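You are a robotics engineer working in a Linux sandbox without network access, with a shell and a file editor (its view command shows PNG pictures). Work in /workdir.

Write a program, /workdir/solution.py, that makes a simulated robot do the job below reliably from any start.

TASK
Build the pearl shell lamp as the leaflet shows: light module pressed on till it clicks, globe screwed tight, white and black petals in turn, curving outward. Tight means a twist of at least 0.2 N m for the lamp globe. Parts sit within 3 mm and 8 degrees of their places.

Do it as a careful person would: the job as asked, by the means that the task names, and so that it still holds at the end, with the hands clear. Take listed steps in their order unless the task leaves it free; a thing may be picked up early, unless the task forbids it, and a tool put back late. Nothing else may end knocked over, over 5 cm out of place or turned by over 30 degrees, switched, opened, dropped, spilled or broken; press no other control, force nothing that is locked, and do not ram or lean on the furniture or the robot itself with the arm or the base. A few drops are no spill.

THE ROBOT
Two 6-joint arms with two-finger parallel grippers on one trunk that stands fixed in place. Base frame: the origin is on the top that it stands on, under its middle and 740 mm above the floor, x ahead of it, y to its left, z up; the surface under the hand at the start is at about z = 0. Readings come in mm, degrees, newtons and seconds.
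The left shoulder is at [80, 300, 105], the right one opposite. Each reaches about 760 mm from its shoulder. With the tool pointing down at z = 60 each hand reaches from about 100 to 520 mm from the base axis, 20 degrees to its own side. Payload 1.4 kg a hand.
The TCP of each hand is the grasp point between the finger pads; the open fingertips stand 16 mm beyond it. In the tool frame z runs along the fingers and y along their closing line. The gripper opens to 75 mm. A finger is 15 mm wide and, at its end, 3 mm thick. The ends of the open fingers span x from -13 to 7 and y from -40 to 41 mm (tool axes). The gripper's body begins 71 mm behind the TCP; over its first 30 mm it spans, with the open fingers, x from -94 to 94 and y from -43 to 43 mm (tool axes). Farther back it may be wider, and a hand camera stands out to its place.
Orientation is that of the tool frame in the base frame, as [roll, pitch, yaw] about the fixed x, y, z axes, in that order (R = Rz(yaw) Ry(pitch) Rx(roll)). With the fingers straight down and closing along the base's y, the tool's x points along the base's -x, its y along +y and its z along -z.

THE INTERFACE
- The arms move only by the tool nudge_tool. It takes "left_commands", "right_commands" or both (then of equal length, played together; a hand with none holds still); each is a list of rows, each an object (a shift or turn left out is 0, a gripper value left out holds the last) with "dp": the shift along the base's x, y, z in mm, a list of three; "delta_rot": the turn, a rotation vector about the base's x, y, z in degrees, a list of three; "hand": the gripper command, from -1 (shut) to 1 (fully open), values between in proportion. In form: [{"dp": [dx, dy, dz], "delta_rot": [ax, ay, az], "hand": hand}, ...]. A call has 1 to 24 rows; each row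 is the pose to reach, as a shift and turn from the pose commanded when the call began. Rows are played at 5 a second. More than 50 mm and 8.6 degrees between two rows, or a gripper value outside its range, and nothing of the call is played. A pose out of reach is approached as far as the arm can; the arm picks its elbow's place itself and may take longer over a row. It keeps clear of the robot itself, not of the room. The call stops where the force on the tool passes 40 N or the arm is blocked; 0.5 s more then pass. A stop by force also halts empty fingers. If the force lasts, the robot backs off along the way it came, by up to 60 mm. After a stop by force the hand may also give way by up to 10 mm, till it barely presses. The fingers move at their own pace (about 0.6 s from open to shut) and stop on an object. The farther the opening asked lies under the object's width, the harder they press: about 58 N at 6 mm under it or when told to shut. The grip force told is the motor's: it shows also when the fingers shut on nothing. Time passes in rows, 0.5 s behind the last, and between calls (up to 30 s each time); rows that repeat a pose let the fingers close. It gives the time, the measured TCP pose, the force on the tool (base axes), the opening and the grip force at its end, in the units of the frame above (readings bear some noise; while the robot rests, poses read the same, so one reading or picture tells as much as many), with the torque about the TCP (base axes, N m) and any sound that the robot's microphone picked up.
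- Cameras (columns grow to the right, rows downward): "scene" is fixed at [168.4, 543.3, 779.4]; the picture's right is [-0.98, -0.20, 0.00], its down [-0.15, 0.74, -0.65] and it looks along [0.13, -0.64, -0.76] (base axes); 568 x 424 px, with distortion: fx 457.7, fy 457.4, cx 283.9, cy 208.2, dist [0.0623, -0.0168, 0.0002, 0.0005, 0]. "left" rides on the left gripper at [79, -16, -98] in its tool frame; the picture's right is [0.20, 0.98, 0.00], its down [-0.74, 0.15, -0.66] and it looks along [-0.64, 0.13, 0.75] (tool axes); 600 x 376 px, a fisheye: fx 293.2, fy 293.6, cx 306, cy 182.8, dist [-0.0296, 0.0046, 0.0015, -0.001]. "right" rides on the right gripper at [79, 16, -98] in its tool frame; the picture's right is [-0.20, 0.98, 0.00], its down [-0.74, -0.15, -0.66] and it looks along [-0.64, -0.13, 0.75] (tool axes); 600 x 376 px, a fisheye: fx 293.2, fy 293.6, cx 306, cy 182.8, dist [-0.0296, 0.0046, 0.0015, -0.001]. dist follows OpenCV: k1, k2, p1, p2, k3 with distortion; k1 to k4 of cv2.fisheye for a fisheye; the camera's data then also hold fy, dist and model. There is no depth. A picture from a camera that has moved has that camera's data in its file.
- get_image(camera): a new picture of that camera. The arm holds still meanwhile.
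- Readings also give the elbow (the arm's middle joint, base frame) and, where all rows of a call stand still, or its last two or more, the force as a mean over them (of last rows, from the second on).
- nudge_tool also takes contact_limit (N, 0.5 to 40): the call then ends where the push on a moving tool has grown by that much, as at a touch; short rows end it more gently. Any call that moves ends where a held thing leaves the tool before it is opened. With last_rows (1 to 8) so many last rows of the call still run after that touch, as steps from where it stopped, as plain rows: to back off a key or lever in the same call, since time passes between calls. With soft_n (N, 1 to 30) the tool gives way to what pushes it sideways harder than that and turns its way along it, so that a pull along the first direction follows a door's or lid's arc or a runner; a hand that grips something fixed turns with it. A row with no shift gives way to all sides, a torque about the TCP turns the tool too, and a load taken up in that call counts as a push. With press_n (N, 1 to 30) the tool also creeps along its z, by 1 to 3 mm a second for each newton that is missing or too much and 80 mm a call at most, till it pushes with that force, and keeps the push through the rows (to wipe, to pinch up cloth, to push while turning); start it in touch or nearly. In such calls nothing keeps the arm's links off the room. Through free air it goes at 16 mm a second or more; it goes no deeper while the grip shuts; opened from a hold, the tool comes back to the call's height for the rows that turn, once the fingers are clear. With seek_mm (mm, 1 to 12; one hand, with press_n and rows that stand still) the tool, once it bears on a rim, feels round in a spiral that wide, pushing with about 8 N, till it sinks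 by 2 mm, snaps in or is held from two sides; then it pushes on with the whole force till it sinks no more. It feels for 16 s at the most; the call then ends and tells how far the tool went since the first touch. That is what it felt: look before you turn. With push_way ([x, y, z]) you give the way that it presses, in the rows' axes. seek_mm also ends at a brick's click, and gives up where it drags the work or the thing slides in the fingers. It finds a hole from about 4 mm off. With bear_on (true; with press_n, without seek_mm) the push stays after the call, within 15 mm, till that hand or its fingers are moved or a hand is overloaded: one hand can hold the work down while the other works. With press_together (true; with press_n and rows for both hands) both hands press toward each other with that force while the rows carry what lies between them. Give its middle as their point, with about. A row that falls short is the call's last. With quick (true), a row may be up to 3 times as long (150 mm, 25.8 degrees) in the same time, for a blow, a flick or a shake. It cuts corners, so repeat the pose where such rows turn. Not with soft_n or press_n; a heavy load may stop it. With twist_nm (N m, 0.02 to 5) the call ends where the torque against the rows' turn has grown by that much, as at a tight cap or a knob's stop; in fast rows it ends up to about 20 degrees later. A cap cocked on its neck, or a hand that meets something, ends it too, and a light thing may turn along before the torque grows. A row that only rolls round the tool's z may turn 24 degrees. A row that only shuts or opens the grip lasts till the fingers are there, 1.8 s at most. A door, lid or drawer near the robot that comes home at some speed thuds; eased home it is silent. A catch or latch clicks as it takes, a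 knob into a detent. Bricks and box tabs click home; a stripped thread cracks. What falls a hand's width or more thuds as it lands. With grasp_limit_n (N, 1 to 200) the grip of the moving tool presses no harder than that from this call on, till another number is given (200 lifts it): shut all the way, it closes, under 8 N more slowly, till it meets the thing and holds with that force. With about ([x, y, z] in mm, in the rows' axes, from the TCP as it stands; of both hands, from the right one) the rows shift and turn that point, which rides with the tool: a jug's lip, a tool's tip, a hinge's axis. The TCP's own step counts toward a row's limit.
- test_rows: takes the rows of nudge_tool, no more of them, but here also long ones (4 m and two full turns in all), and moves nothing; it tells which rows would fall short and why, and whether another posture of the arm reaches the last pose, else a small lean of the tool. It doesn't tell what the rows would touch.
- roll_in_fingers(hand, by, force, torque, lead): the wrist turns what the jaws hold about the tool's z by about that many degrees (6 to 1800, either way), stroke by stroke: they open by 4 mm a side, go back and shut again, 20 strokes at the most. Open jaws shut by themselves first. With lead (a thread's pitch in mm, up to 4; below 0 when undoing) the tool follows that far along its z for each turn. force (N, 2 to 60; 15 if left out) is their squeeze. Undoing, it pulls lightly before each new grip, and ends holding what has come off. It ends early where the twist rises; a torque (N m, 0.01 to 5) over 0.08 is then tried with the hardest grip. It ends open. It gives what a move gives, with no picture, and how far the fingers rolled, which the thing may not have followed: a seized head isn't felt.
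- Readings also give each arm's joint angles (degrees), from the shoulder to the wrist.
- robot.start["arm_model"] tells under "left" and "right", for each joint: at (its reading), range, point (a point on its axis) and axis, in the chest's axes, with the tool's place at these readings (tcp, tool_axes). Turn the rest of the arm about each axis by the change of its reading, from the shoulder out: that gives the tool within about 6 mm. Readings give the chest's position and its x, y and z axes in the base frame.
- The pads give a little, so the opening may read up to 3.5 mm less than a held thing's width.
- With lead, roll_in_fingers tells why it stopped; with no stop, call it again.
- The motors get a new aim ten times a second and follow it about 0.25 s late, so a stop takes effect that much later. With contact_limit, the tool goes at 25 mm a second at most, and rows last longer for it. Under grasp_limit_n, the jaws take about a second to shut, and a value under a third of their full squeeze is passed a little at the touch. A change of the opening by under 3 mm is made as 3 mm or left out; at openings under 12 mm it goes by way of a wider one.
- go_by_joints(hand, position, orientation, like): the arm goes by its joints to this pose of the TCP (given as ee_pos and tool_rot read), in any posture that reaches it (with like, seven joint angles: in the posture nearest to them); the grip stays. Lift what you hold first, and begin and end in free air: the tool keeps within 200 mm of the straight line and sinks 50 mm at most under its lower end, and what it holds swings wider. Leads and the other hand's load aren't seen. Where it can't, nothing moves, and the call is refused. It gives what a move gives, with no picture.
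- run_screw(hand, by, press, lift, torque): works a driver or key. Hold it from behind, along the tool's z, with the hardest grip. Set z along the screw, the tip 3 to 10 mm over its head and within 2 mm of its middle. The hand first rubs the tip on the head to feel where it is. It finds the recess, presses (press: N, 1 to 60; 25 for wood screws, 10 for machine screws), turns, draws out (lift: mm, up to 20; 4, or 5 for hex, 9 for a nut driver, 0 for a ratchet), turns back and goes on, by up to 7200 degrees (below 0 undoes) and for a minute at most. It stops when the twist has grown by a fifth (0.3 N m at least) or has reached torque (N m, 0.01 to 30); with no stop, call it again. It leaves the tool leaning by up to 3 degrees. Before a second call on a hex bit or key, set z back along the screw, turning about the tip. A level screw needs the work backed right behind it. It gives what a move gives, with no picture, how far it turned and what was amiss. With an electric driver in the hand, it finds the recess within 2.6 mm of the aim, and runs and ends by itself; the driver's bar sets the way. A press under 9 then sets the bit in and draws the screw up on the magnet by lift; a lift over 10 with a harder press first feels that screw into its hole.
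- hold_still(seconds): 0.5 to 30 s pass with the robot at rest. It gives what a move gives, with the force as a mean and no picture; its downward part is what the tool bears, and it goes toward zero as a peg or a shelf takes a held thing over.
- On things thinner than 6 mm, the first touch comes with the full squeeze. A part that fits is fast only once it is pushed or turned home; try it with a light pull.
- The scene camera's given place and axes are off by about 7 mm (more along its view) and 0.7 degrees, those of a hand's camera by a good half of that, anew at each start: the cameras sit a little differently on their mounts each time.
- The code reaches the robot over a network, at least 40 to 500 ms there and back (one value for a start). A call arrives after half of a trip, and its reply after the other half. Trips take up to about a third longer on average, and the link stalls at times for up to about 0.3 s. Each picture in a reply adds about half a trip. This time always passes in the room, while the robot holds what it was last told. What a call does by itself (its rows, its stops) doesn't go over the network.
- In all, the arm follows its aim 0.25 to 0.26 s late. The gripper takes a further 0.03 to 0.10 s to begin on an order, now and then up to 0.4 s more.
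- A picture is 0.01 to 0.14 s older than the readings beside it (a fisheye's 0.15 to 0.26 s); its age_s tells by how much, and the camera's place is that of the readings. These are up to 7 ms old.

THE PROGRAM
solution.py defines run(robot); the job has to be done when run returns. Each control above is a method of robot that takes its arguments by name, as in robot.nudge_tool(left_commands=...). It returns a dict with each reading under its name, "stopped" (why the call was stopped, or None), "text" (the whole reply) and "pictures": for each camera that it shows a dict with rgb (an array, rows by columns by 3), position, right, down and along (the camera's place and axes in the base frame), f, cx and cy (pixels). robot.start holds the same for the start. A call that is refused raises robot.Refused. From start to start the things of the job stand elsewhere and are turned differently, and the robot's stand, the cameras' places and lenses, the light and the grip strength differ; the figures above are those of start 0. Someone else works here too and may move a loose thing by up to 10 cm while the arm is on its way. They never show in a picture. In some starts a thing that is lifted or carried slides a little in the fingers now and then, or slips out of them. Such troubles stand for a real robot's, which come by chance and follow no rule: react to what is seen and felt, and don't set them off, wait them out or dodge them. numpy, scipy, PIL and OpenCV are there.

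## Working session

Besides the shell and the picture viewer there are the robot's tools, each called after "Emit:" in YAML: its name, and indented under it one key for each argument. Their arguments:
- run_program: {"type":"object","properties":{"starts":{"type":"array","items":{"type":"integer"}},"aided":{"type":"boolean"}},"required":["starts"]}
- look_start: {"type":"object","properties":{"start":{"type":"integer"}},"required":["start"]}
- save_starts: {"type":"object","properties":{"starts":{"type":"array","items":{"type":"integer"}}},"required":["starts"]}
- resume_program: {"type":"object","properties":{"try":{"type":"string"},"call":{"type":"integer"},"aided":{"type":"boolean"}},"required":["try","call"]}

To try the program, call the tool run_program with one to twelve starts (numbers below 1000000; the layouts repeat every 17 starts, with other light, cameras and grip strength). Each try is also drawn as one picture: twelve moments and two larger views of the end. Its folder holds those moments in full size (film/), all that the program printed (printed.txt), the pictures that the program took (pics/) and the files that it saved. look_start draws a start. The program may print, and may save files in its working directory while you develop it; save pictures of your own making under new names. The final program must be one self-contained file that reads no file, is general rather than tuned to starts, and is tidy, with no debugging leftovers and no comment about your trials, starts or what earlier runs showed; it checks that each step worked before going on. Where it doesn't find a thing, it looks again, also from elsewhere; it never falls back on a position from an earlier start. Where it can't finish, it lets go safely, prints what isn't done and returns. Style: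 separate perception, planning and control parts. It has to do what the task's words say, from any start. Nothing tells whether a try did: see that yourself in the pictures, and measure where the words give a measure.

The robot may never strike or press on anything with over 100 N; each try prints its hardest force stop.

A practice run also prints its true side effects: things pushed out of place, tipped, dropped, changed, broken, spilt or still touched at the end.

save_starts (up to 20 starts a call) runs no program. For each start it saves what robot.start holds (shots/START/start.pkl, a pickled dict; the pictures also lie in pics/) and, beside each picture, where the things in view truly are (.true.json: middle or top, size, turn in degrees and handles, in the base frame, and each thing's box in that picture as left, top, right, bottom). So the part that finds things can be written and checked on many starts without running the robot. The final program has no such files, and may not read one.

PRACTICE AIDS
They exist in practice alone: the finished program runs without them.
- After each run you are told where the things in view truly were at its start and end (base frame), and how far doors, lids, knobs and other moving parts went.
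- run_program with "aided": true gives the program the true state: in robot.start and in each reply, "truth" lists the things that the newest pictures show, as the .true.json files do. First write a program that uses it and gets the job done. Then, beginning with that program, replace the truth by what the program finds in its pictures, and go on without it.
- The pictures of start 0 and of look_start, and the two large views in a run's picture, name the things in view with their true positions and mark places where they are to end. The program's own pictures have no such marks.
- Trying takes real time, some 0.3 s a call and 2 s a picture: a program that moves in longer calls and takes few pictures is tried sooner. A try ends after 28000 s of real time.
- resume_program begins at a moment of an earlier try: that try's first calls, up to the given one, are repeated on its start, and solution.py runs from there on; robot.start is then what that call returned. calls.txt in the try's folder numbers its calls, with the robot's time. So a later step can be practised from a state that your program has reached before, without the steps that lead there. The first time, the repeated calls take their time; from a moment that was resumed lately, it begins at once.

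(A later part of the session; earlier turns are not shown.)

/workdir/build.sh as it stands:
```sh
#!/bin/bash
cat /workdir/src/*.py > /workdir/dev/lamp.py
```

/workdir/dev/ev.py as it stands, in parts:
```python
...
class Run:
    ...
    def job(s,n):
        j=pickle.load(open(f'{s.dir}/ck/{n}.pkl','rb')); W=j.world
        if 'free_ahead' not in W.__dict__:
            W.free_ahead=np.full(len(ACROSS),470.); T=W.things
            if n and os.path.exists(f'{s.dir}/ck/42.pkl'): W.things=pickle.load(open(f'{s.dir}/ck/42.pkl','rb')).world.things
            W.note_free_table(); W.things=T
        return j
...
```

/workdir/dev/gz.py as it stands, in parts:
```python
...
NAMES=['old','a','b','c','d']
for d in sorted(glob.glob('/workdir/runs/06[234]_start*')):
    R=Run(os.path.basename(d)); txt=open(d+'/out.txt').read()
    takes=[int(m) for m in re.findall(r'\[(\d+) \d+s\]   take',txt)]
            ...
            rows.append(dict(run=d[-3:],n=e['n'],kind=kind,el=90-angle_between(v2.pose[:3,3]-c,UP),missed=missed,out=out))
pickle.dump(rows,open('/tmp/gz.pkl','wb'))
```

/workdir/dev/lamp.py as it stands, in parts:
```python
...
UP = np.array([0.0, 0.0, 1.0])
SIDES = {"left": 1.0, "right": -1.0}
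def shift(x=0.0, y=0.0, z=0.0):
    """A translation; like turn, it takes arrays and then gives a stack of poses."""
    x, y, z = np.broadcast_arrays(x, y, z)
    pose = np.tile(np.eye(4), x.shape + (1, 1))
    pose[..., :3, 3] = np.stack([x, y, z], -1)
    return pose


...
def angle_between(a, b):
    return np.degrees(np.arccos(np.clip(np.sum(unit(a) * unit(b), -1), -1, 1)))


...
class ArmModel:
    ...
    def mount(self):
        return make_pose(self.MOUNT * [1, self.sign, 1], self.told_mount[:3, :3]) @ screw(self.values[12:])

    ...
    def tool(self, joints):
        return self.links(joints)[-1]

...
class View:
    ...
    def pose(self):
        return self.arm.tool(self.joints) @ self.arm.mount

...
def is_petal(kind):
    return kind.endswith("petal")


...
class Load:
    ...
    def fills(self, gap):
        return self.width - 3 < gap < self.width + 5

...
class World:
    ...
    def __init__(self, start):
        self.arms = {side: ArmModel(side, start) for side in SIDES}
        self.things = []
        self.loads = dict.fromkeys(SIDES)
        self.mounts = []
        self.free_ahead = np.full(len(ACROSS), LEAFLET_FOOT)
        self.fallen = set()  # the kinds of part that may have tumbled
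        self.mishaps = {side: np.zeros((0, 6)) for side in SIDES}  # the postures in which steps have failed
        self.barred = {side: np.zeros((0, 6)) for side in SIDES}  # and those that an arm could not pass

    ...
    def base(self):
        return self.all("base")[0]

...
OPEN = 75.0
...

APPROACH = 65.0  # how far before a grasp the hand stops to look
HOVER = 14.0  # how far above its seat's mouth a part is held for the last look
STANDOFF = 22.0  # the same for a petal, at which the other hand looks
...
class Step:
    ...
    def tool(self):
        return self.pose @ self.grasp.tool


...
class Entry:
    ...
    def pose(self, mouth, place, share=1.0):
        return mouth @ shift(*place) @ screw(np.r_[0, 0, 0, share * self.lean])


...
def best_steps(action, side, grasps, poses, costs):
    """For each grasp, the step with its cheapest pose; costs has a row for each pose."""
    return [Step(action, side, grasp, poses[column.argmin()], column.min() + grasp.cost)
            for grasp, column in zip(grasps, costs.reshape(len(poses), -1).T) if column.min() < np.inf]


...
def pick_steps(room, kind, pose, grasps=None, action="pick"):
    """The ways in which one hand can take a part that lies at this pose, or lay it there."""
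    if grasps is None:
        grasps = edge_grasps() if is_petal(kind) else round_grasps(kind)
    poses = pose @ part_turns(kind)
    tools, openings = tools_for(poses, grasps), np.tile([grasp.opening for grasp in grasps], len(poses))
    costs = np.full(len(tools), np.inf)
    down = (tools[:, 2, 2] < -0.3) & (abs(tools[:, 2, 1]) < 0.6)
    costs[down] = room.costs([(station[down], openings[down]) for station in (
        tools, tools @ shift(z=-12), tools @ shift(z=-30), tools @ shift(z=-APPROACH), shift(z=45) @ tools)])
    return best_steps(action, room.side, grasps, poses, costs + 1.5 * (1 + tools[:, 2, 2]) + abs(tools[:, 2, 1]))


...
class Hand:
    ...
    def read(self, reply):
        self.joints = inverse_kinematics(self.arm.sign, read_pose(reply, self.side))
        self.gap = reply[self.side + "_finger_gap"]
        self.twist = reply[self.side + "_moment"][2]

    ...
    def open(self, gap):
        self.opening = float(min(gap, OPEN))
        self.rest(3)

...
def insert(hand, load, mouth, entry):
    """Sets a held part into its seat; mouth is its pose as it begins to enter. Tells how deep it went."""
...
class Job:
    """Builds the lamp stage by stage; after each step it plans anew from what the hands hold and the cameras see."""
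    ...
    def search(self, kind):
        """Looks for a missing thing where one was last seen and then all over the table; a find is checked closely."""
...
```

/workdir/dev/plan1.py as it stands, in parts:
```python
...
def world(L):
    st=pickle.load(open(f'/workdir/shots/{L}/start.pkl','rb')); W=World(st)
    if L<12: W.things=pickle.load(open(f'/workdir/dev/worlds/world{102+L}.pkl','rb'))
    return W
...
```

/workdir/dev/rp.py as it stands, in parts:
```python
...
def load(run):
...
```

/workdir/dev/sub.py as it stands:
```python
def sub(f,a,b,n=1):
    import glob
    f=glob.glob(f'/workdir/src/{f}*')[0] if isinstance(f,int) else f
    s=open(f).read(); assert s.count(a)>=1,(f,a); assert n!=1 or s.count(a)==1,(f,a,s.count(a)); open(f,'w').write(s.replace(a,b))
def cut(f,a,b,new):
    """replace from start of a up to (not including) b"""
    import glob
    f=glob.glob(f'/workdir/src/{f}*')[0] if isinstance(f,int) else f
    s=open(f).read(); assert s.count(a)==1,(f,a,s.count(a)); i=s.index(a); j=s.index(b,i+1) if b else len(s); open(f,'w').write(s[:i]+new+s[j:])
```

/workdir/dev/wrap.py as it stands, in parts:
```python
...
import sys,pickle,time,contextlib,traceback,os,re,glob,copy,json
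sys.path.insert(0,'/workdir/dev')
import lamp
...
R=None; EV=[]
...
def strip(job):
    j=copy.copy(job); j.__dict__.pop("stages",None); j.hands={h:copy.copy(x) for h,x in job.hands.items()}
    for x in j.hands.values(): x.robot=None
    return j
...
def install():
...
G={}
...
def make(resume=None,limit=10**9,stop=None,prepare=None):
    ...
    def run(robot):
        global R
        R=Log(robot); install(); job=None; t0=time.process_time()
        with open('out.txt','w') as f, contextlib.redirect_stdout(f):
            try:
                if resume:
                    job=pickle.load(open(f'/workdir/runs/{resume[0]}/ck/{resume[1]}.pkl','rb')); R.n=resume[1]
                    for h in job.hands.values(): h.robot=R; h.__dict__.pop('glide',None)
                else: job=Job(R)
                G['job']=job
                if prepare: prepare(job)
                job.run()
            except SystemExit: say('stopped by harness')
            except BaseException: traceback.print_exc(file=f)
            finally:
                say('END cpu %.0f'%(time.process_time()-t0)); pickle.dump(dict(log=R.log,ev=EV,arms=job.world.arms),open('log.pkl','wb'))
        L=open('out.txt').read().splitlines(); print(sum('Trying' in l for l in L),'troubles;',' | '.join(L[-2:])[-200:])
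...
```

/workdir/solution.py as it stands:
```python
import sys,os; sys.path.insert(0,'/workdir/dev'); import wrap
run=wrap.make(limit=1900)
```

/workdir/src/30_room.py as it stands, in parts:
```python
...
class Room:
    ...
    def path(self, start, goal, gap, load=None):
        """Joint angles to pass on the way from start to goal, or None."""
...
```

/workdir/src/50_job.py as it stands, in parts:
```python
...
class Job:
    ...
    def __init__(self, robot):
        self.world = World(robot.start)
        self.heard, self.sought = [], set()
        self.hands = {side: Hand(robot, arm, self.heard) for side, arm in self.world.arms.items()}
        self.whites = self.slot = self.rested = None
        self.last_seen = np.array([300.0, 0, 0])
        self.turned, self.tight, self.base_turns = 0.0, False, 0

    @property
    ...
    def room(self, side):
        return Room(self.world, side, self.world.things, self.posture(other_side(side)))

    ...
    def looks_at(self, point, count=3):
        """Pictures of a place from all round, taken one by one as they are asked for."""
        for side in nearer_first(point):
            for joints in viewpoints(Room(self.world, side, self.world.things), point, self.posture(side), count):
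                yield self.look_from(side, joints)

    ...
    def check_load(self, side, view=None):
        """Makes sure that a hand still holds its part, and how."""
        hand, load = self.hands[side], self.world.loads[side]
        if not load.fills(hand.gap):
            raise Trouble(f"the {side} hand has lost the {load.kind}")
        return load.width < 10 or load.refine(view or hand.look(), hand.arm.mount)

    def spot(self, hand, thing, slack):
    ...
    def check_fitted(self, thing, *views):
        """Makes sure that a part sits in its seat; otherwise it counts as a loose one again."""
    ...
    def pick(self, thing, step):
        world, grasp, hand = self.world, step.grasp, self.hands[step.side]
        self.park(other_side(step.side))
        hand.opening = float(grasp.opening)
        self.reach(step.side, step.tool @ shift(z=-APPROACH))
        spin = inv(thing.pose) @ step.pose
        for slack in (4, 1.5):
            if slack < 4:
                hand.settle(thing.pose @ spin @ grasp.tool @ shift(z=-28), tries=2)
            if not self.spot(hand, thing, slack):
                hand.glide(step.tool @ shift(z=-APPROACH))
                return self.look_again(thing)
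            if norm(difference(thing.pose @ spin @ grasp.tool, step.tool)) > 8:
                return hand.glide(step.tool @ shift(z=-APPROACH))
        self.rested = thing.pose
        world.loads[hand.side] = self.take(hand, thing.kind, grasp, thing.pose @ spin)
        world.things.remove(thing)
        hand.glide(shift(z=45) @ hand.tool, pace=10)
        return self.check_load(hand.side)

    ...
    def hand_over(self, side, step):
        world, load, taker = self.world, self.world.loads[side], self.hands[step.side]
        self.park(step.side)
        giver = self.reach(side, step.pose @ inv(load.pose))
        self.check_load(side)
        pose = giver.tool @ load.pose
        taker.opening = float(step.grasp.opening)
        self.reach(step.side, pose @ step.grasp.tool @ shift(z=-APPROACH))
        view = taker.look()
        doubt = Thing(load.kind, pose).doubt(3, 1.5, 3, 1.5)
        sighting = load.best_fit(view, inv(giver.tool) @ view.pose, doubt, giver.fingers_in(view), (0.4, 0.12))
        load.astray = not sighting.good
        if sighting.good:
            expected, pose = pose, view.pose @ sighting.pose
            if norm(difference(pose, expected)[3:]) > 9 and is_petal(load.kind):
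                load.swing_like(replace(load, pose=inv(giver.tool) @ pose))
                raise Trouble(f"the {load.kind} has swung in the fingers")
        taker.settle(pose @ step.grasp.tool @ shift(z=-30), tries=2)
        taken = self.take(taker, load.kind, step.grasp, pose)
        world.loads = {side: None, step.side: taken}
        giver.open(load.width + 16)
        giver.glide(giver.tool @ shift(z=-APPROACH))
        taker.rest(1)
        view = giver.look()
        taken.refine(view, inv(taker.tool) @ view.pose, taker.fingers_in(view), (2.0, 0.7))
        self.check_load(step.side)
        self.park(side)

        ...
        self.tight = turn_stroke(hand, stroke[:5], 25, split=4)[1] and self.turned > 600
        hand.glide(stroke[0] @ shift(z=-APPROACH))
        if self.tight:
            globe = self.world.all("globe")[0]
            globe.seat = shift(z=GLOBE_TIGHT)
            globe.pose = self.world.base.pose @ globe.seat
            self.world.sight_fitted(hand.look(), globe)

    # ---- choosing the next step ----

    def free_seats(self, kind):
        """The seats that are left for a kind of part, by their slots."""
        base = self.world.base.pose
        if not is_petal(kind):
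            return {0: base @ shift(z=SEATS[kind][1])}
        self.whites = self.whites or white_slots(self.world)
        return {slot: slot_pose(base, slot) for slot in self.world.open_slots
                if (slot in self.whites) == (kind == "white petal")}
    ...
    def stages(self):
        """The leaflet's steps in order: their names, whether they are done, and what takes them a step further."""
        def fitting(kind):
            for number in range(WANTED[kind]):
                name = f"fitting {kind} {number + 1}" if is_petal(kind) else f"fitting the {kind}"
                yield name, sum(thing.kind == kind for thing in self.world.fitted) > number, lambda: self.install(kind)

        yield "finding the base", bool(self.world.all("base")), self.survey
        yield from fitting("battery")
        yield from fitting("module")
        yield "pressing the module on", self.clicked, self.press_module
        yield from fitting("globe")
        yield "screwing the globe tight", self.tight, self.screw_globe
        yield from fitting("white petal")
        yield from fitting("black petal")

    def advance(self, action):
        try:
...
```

View /workdir/view/a.png

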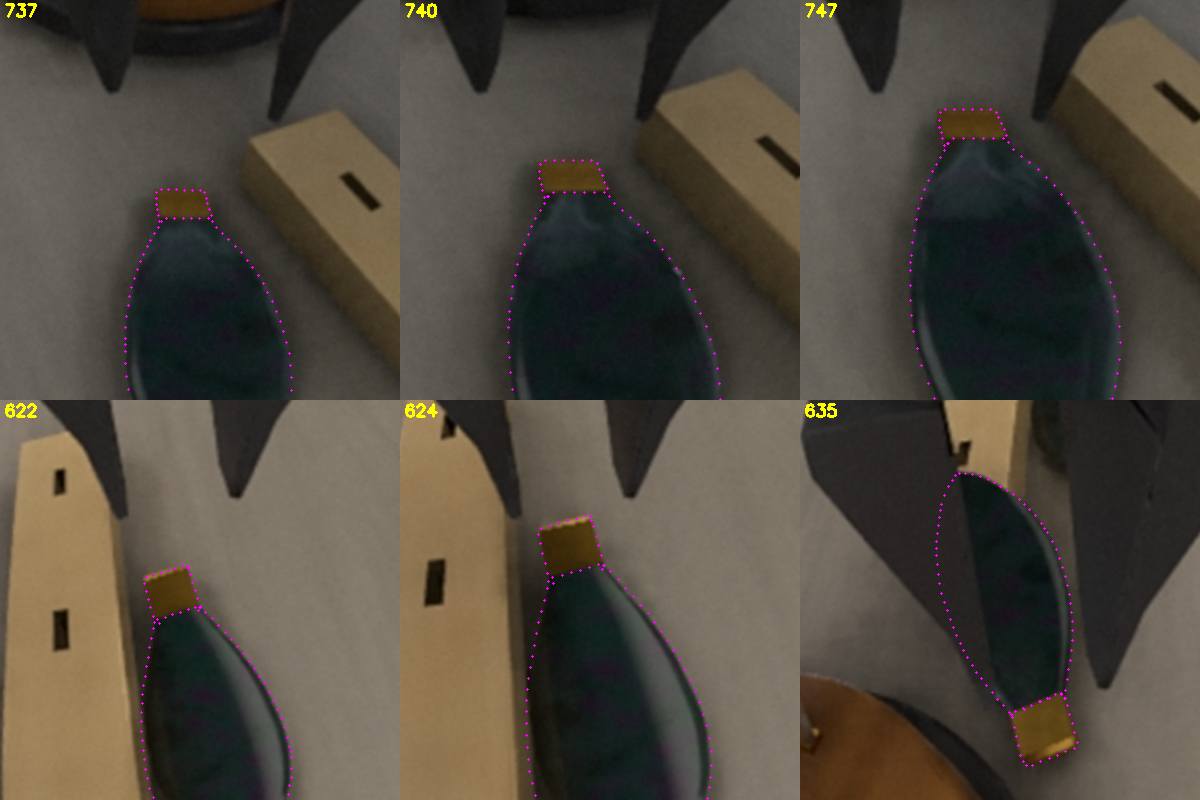

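```bash
cd /workdir; cat > /tmp/e1.py <<'EOF'
import sys; sys.path.insert(0,'/workdir/dev')
from sub import *
sub(35,'''    """The ways in which one hand can take a part that lies at this pose, or lay it there."""
''','''    """The ways in which one hand can take a part that lies at this pose, or lay it there.

    Misses at this place count against the hand, and so does a camera too low to tell the part's distance well.
    """
''')
sub(35,'''    return best_steps(action, room.side, grasps, poses, costs + 1.5 * (1 + tools[:, 2, 2]) + abs(tools[:, 2, 1]))
''','''    costs += 3 * sum(norm(place - pose[:3, 3]) < 30 for place in room.world.misses[room.side])
    costs += np.interp(angle_between(tools[:, :3, :3] @ (room.arm.mount[:3, 3] - WAIT * UP), UP), (58, 72), (0, 3))
    return best_steps(action, room.side, grasps, poses, costs + 1.5 * (1 + tools[:, 2, 2]) + abs(tools[:, 2, 1]))
''')
sub(35,'''tools @ shift(z=-12), tools @ shift(z=-30), tools @ shift(z=-APPROACH)''','''tools @ shift(z=-12), tools @ shift(z=-WAIT), tools @ shift(z=-APPROACH)''')
sub(35,'''APPROACH = 65.0  # how far before a grasp the hand stops to look
''','''APPROACH, WAIT = 65.0, 29.0  # how far before a grasp the hand stops for a first and for a last look
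''')
sub(50,'''grasp.tool @ shift(z=-28), tries=2)''','''grasp.tool @ shift(z=-WAIT), tries=2)''')
sub(50,'''step.grasp.tool @ shift(z=-30), tries=2)''','''step.grasp.tool @ shift(z=-WAIT), tries=2)''')
sub(25,'''        self.mishaps = {side''','''        self.misses = {side: [] for side in SIDES}  # the places at which a hand has closed on nothing
        self.mishaps = {side''')
sub(50,'''        if not load.fills(hand.gap):
            hand.open(grasp.opening)
''','''        if not load.fills(hand.gap):
            self.world.misses[hand.side].append(pose[:3, 3])
            hand.open(grasp.opening)
''')
sub(50,'''    # ---- choosing the next step ----
''','''    def inspect(self):
        """Looks at the finished lamp from both sides and makes sure that every petal still sits in its slot."""
        views = list(self.looks_at(self.world.base.middle, 2))
        for thing in self.world.fitted:
            if is_petal(thing.kind):
                self.check_fitted(thing, *views)
        self.inspected = True

    # ---- choosing the next step ----
''')
sub(50,'''        self.turned, self.tight, self.base_turns = 0.0, False, 0
''','''        self.turned, self.base_turns = 0.0, 0
        self.tight = self.inspected = False
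''')
sub(50,'''        yield from fitting("black petal")
''','''        yield from fitting("black petal")
        yield "looking the lamp over", self.inspected, self.inspect
''')
sub('/workdir/dev/ev.py','''        if 'free_ahead' not in''','''        W.__dict__.setdefault('misses',{h:[] for h in SIDES}); j.__dict__.setdefault('inspected',False)
        if 'free_ahead' not in''')
sub('/workdir/dev/wrap.py','''                G['job']=job
''','''                G['job']=job; job.world.__dict__.setdefault('misses',{h:[] for h in SIDES}); job.__dict__.setdefault('inspected',False)
''')
EOF
python3 /tmp/e1.py; ./build.sh; cat > dev/t5.py <<'EOF'
"""what the planner now chooses at the checkpoints before grazing picks"""
from ev import *
rows=pickle.load(open('/tmp/gz.pkl','rb'))
class Done(Exception): pass
def pick(j,t,s):
    el=90-angle_between(s.tool[:3,:3]@(j.world.arms[s.side].mount[:3,3]-WAIT*UP),UP)
    print('   now PICK',s.side,'cost %.1f gc %.1f w %.0f el %.0f'%(s.cost,s.grasp.cost,s.grasp.width,el),t.middle); raise Done
def drag(j,t,s,T): print('   now DRAG',s,t.middle,T[1][:2,3]-T[0][:2,3]); raise Done
Job.pick=pick; Job.drag_aside=drag
for r in rows:
    if r['el']<25 and (r['run']!='444' or r['n']==425):
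        d=glob.glob('/workdir/runs/06[234]_start'+r['run'])[0]; R=Run(os.path.basename(d))
        ck=max(n for n in (int(os.path.basename(f)[:-4]) for f in glob.glob(d+'/ck/*')) if n<r['n'])
        old=[l for l in open(d+'/out.txt') if l.startswith(f'[{ck} ') and 'PICK' in l]
        print(r['run'],'L%d'%(int(r['run'])%17),old[-1].strip()[:100] if old else ck,end='')
        j=R.job(ck)
        try: j.install(r['kind'])
        except Done: pass
        except Exception as e: print('   ',repr(e))
EOF
time dev/py t5.py
```

```text
416 L8 [383 782s] PICK white petal left cost 18.5 w 15.0 open 34.0 gc 2.4 at [362.5 470.9 9.7] down 38.6   now PICK left cost 20.9 gc 2.4 w 15 el 21 [362.54 470.9    9.69]
419 L11 [234 486s] PICK white petal right cost 12.4 w 15.0 open 34.0 gc 2.6 at [247.2 336. 11.5] down 41.3   now PICK right cost 15.3 gc 2.6 w 15 el 18 [247.2  336.04  11.49]
421 L13 [794 1684s] PICK black petal left cost 12.8 w 15.0 open 34.0 gc 1.6 at [ 457.3 -210.1 11.5] down 40.   now PICK left cost 15.8 gc 1.6 w 15 el 16 [ 457.27 -210.1    11.5 ]
421 L13 [823 1754s] PICK black petal left cost 13.5 w 15.0 open 34.0 gc 4.0 at [ 454.7 -206.4 11.5] down 41.   now PICK left cost 16.5 gc 4.0 w 15 el 15 [ 454.74 -206.41   11.52]
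421 L13 [839 1792s] PICK black petal left cost 14.0 w 15.0 open 34.0 gc 1.6 at [ 454.7 -205. 11.5] down 40.2   now PICK left cost 17.0 gc 1.6 w 15 el 17 [ 454.72 -204.98   11.55]
423 L15 [704 1271s] PICK black petal left cost 14.3 w 15.0 open 34.0 gc 2.5 at [ 187.9 -248.2 11.4] down 48.   now PICK left cost 17.3 gc 2.5 w 15 el 9 [ 187.89 -248.18   11.43]
424 L16 [381 765s] PICK white petal right cost 11.4 w 15.0 open 34.0 gc 1.9 at [453.7 112.8 11.5] down 50.4   now PICK right cost 14.4 gc 1.9 w 15 el 9 [453.67 112.83  11.52]
426 L1 [314 606s] PICK white petal right cost 14.6 w 15.0 open 34.0 gc 2.5 at [269.7 225. 11.5] down 47.7   now PICK right cost 17.6 gc 2.5 w 15 el 10 [269.68 225.02  11.53]
427 L2 [676 1157s] PICK black petal left cost 14.5 w 15.0 open 34.0 gc 3.0 at [ 482.9 -206.4 11.6] down 41.   now PICK left cost 17.4 gc 3.0 w 15 el 19 [ 482.91 -206.38   11.56]
430 L5 [66 127s] PICK battery right cost 7.3 w 27.0 open 46 gc 1.5 at [ 290.9 -172.1 13.9] down 45.   now PICK right cost 10.0 gc 1.5 w 27 el 58 [ 290.86 -172.07   13.91]
433 L8 [542 895s] PICK white petal left cost 18.5 w 15.0 open 34.0 gc 2.4 at [362.8 471.8 9.7] down 38.8   now PICK left cost 21.0 gc 2.4 w 15 el 21 [362.84 471.76   9.65]
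434 L9 [384 708s] PICK white petal left cost 14.2 w 15.0 open 34.0 gc 3.0 at [390. 577.9 11.5] down 41.2   now PICK left cost 16.2 gc 2.8 w 15 el 34 [389.98 577.91  11.51]
442 L0 [42 59s] PICK battery right cost 6.5 w 27.0 open 46 gc 1.5 at [440.6 155.2 20. ] down 45.   now PICK left cost 7.8 gc 1.5 w 27 el 76 [440.58 155.17  20.  ]
442 L0 [660 1206s] PICK black petal left cost 15.9 w 15.0 open 34.0 gc 4.0 at [ 299.7 -267.6 11.4] down 42.   now PICK left cost 18.5 gc 2.8 w 15 el 30 [ 299.7  -267.58   11.42]
444 L2 [419 852s] PICK white petal right cost 12.2 w 15.0 open 34.0 gc 4.0 at [430.4 237.7 11.4] down 43.3   now PICK right cost 15.2 gc 4.0 w 15 el 13 [430.39 237.74  11.35]
449 L7 [377 735s] PICK white petal right cost 9.8 w 15.0 open 34.0 gc 1.6 at [468. 163.4 11.4] down 41.2   now PICK left cost 11.4 gc 1.1 w 15 el 46 [468.02 163.43  11.45]
449 L7 [549 1027s] PICK black petal left cost 15.0 w 15.0 open 34.0 gc 2.9 at [ 434.8 -185.3 11.4] down 47.   now PICK right cost 14.8 gc 2.4 w 15 el 39 [ 434.85 -185.32   11.36]
453 L11 [225 426s] PICK white petal right cost 12.5 w 15.0 open 34.0 gc 2.6 at [246. 337.5 11.5] down 41.5   now PICK right cost 15.3 gc 2.6 w 15 el 19 [245.98 337.49  11.47]
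466 L7 [498 895s] PICK black petal left cost 15.2 w 15.0 open 34.0 gc 2.9 at [ 435.8 -185.8 11.3] down 47.1   now PICK right cost 14.7 gc 2.4 w 15 el 39 [ 435.83 -185.84   11.33]
466 L7 [523 946s] PICK black petal left cost 14.2 w 15.0 open 34.0 gc 2.5 at [ 439.9 -147.3 11.4] down 48.3   now PICK left cost 17.2 gc 2.5 w 15 el 9 [ 439.86 -147.29   11.44]
468 L9 [366 662s] PICK white petal left cost 13.9 w 15.0 open 34.0 gc 3.0 at [390.5 576.7 11.6] down 40.8   now PICK left cost 16.0 gc 2.8 w 15 el 34 [390.55 576.65  11.56]
483 L7 [556 942s] PICK black petal left cost 14.5 w 15.0 open 34.0 gc 1.9 at [ 431.3 -182.5 11.4] down 49.5   now PICK right cost 14.4 gc 2.0 w 15 el 39 [ 431.32 -182.54   11.39]
real	1m20.567s
user	1m20.204s
sys	0m0.332s
```

```bash
cd /workdir; python3 - <<'EOF'
import ast,re,collections
s=open('/workdir/dev/lamp.py').read(); t=ast.parse(s)
words=collections.Counter(re.findall(r'[A-Za-z_]\w*',s))
names=set()
for n in ast.walk(t):
    if isinstance(n,(ast.FunctionDef,ast.ClassDef)): names.add(n.name)
    elif isinstance(n,ast.Name) and isinstance(n.ctx,ast.Store): names.add(n.id)
    elif isinstance(n,ast.alias): names.add((n.asname or n.name))
    elif isinstance(n,ast.arg): names.add(n.arg)
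    elif isinstance(n,ast.Attribute) and isinstance(n.ctx,ast.Store): names.add(n.attr)
print('once:',[n for n in names if words[n]<2])
for f in ast.walk(t):
    if isinstance(f,ast.FunctionDef):
        st={n.id for n in ast.walk(f) if isinstance(n,ast.Name) and isinstance(n.ctx,ast.Store)}|{a.arg for a in f.args.args}
        ld={n.id for n in ast.walk(f) if isinstance(n,ast.Name) and isinstance(n.ctx,ast.Load)}
        u=st-ld-{'_','self'}
        if u: print(f.name,u)
print('long:',[i+1 for i,l in enumerate(s.splitlines()) if len(l)>120], 'lines',s.count('\n'))
print([l.strip() for l in s.splitlines() if re.search(r'print\(|open\((?!self|OPEN|load|grasp)|truth|pickle|TODO|trial|start \d',l)])
EOF
cat src/15_shapes.py; sed -n 1,12p src/25_world.py
```

```text
once: ['__post_init__']
slots {'count'}
survey {'side'}
long: [] lines 2796
['print(f"Trying again: {fault}.")', 'print("Not done: " + ", ".join(name for name, _ in left) if left else "The lamp is built.")']
def thinned(points, cell):
    return points[np.unique(np.round(points / cell), axis=0, return_index=True)[1]]


class Shape:
    """A closed surface lofted through rings of points, with a material for each band."""

    def __init__(self, rings, materials, spacing=3.0):
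        rings = np.asarray(rings, float)
        caps = [np.broadcast_to(ring.mean(0), ring.shape)[None] for ring in (rings[0], rings[-1])]
        grid = np.concatenate([caps[0], rings, caps[1]])
        a, b = grid[:-1], np.roll(grid[:-1], -1, 1)
        d, c = grid[1:], np.roll(grid[1:], -1, 1)
        bands, around = a.shape[:2]
        self.points = rings.reshape(-1, 3)
        self.middle = (self.points.min(0) + self.points.max(0)) / 2
        self.radius = norm(self.points - self.middle, axis=1).max()
        self.quads = np.stack([a, b, c, d], 2).reshape(-1, 4, 3)
        self.centres = self.quads.mean(1)
        self.normals = unit(np.cross(c - a, d - b)).reshape(-1, 3)
        self.materials = np.repeat(materials, around)
        face = np.arange(bands * around).reshape(bands, around)
        edges = [(a[1:-1], d[1:-1], face[1:-1], np.roll(face, 1, 1)[1:-1]), (a[1:], b[1:], face[1:], face[:-1])]
        start, end, one, other = (np.concatenate([e[k].reshape((-1,) + e[k].shape[2:]) for e in edges])
                                  for k in range(4))
        counts = np.maximum(np.round(norm(end - start, axis=1) / spacing), 1).astype(int)
        edge = np.repeat(np.arange(len(counts)), counts)
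        along = np.concatenate([(np.arange(n) + 0.5) / n for n in counts])[:, None]
        self.edge_points = start[edge] + along * (end - start)[edge]
        self.edge_steps = (end - start)[edge] / counts[edge, None]
        self.edge_faces = np.stack([one[edge], other[edge]], 1)

    @cached_property
    def skin(self):
        """Points all over the surface, about 3 mm apart."""
        points = []
        for a, b, c, d in self.quads:
            u, v = (np.linspace(0, 1, int(max(norm(p - q), norm(r - s)) / 2.5) + 2)
                    for p, q, r, s in ((a, b, c, d), (a, d, b, c)))
            u, v = (grid.reshape(-1, 1) for grid in np.meshgrid(u, v))
            points.append((a * (1 - u) + b * u) * (1 - v) + (d * (1 - u) + c * u) * v)
        return thinned(np.concatenate(points), 3.0)

    def facing(self, eye):
        return np.sum(self.normals * (eye - self.centres), 1) > 0

    def hides(self, eye, points):
        """Which points lie behind this shape when seen from the eye (all in its own frame)."""
        front = self.facing(eye)
        corners = self.quads[front] - eye
        rays = points - eye
        within = np.ones((len(points), len(corners)), bool)
        for k in range(4):
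            within &= rays @ np.cross(corners[:, k], corners[:, (k + 1) % 4]).T <= 0
        depth = np.sum(self.normals[front] * (self.centres[front] - eye), 1)
        return (within & ((rays - 1.5 * unit(rays)) @ self.normals[front].T < depth)).any(1)

    def outline(self, eye):
        """The visible points on the silhouette and on the borders between materials.

        Gives the points, the steps along the edge, the way out of the material, and the material.
        """
        faces = self.edge_faces
        front = self.facing(eye)[faces]
        border = front.all(1) & (self.materials[faces[:, 0]] != self.materials[faces[:, 1]])
        chosen = (front[:, 0] != front[:, 1]) | border
        faces, front, border = faces[chosen], front[chosen], border[chosen]
        first = np.where(border, self.materials[faces[:, 0]] < self.materials[faces[:, 1]], front[:, 0])
        inner, outer = np.where(first, faces.T, faces.T[::-1])
        points, steps = self.edge_points[chosen], self.edge_steps[chosen]
        away = np.where(border[:, None], self.centres[outer] - self.centres[inner],
                        self.normals[inner] + self.normals[outer])
        outward = unit(np.cross(steps, points - eye))
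        outward *= np.sign(np.sum(outward * away, 1))[:, None]
        seen = ~self.hides(eye, points + 0.3 * outward) & (self.materials[inner] != TABLE)
        return points[seen], steps[seen], outward[seen], self.materials[inner][seen]


BRASS, BLUE, ORANGE, CREAM, WHITE, PEARL, TEAL, WOOD, DARK, TABLE = range(10)


def turned_shape(profile, materials, around=32, spacing=3.0):
    """A body of revolution about z from (radius, height) pairs."""
    angles = np.arange(around) * 2 * np.pi / around
    return Shape([np.c_[r * np.cos(angles), r * np.sin(angles), np.full(around, z)] for r, z in profile],
                 materials, spacing)


def oblong(x0, x1, y0, y1, z):
    return [(x0, y0, z), (x1, y0, z), (x1, y1, z), (x0, y1, z)]


PETAL_SECTIONS = np.array([  # height above the tab's end, half width, offset toward the hollow side
    [16.2, 8.2, 0.1], [22.3, 11.0, 0.2], [28.3, 13.6, 0.4], [34.4, 15.9, 1.1], [40.4, 17.8, 2.1],
    [46.4, 19.2, 3.4], [52.6, 20.2, 5.0], [59.0, 20.8, 6.9], [65.3, 20.9, 9.3], [71.6, 20.3, 12.2],
    [77.9, 18.5, 15.4], [84.4, 15.7, 19.1], [90.3, 11.5, 23.3], [93.3, 8.7, 25.8], [95.7, 5.8, 27.6],
    [98.1, 1.6, 29.4]])
FINGER_SECTIONS = np.array([  # tool z; x of back and front; y of inner back, inner front, outer front, outer back
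    [-65.0, -98.0, 6.5, 3.0, -1.0, 27.0, 14.0], [-40.0, -58.0, 6.2, 3.4, -0.8, 19.3, 10.0],
    [-10.7, -29.0, 5.7, 0.9, 1.1, 7.7, 6.0], [4.7, -17.3, 5.8, 0.6, -0.2, 5.1, 4.0],
    [16.0, -5.4, 5.7, 0.3, 0.3, 3.0, 3.0]])


def petal_shape(material):
    """z runs from the end of the brass tab to the tip, y points to the hollow side."""
    def ring(z, half, y, edge, middle):
        return [(-half, y - edge, z), (0, y - middle, z), (half, y - edge, z),
                (half, y + edge, z), (0, y + middle, z), (-half, y + edge, z)]

    tab = [ring(z, 7.7, 0, 2.4, 2.4) for z in (0, 15.8)]
    blade = [ring(z, half, y, 0.3, min(1.7, half / 2)) for z, half, y in PETAL_SECTIONS]
    return Shape(tab + blade, [BRASS] * 2 + [material] * (len(blade) + 1))


def finger_shapes(gap):
    rings = np.array([[(back, a, z), (front, b, z), (front, c, z), (back, d, z)]
                      for z, back, front, a, b, c, d in FINGER_SECTIONS]) + [0, gap / 2, 0]
    return [Shape(r, [DARK] * 6) for r in (rings, rings[:, ::-1] * [1, -1, 1])]


BASE_TOP, SOCKET_TOP, SOCKET_WIDTH = 40.0, 62.0, 40.0
SLOT_RING, SLOT_AREA, TAB_DEPTH = 60.0, 81.6, 14.0
LIGHT_RING, LIGHT_HEIGHT = 9.9, 24.5
SHAPES = {
    "base": turned_shape([(85.8, 0), (85.8, 18), (79.4, 18), (79.4, 39.4), (27, 40), (27, 43.5), (20.6, 43.5),
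                          (20.6, 61)],
                         [DARK] * 3 + [ORANGE] * 2 + [BRASS] * 4, around=48, spacing=6.0),
    "battery": turned_shape([(13.9, z) for z in (0, 32.5, 36.5, 40)], [BLUE, BLUE, WHITE, BLUE, BLUE]),
    "module": turned_shape([(14.5, 18), (14.5, 0), (18.5, 0), (18.5, 24)], [TABLE, TABLE, WHITE, TABLE, WHITE]),
    "globe": turned_shape([(24.5, 0), (24.5, 14), (27.8, 20), (29.2, 26), (29.2, 54), (26, 62), (21.7, 70), (16, 75),
                           (1, 78)], [BRASS] * 2 + [CREAM] * 8),
    "white petal": petal_shape(PEARL),
    "black petal": petal_shape(TEAL),
    "rack": Shape([oblong(-110, 110, -20, 20, z) for z in (0, 18)], [WOOD] * 3, spacing=5.0),
}


# ---- the things on the table ----

WANTED = {"base": 1, "rack": 2, "globe": 1, "battery": 1, "module": 1, "white petal": 3, "black petal": 3}
BLOBS = {  # material, the height at which it shows, and the least and the most area there
    "rack": (WOOD, 15, 2500, 25000), "globe": (CREAM, 29, 1300, 12000), "battery": (BLUE, 22, 350, 5000),
    "module": (WHITE, 24, 300, 3200), "white petal": (PEARL, 10, 600, 9000), "black petal": (TEAL, 10, 500, 9000)}
LEAFLET_FOOT, LEAFLET_LEAN = 470.0, 0.73  # the leaflet stands behind the parts and leans back
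ACROSS = np.arange(-700, 701, 25)  # the places along y at which the free depth of the table is kept
PETAL_RESTS = [  # hollow side up, hollow side down, and leaning on something with the tip or the tab
    shift(z=14) @ turn("x", 109), shift(z=2.5) @ turn("x", 74) @ turn("z", 180),
```

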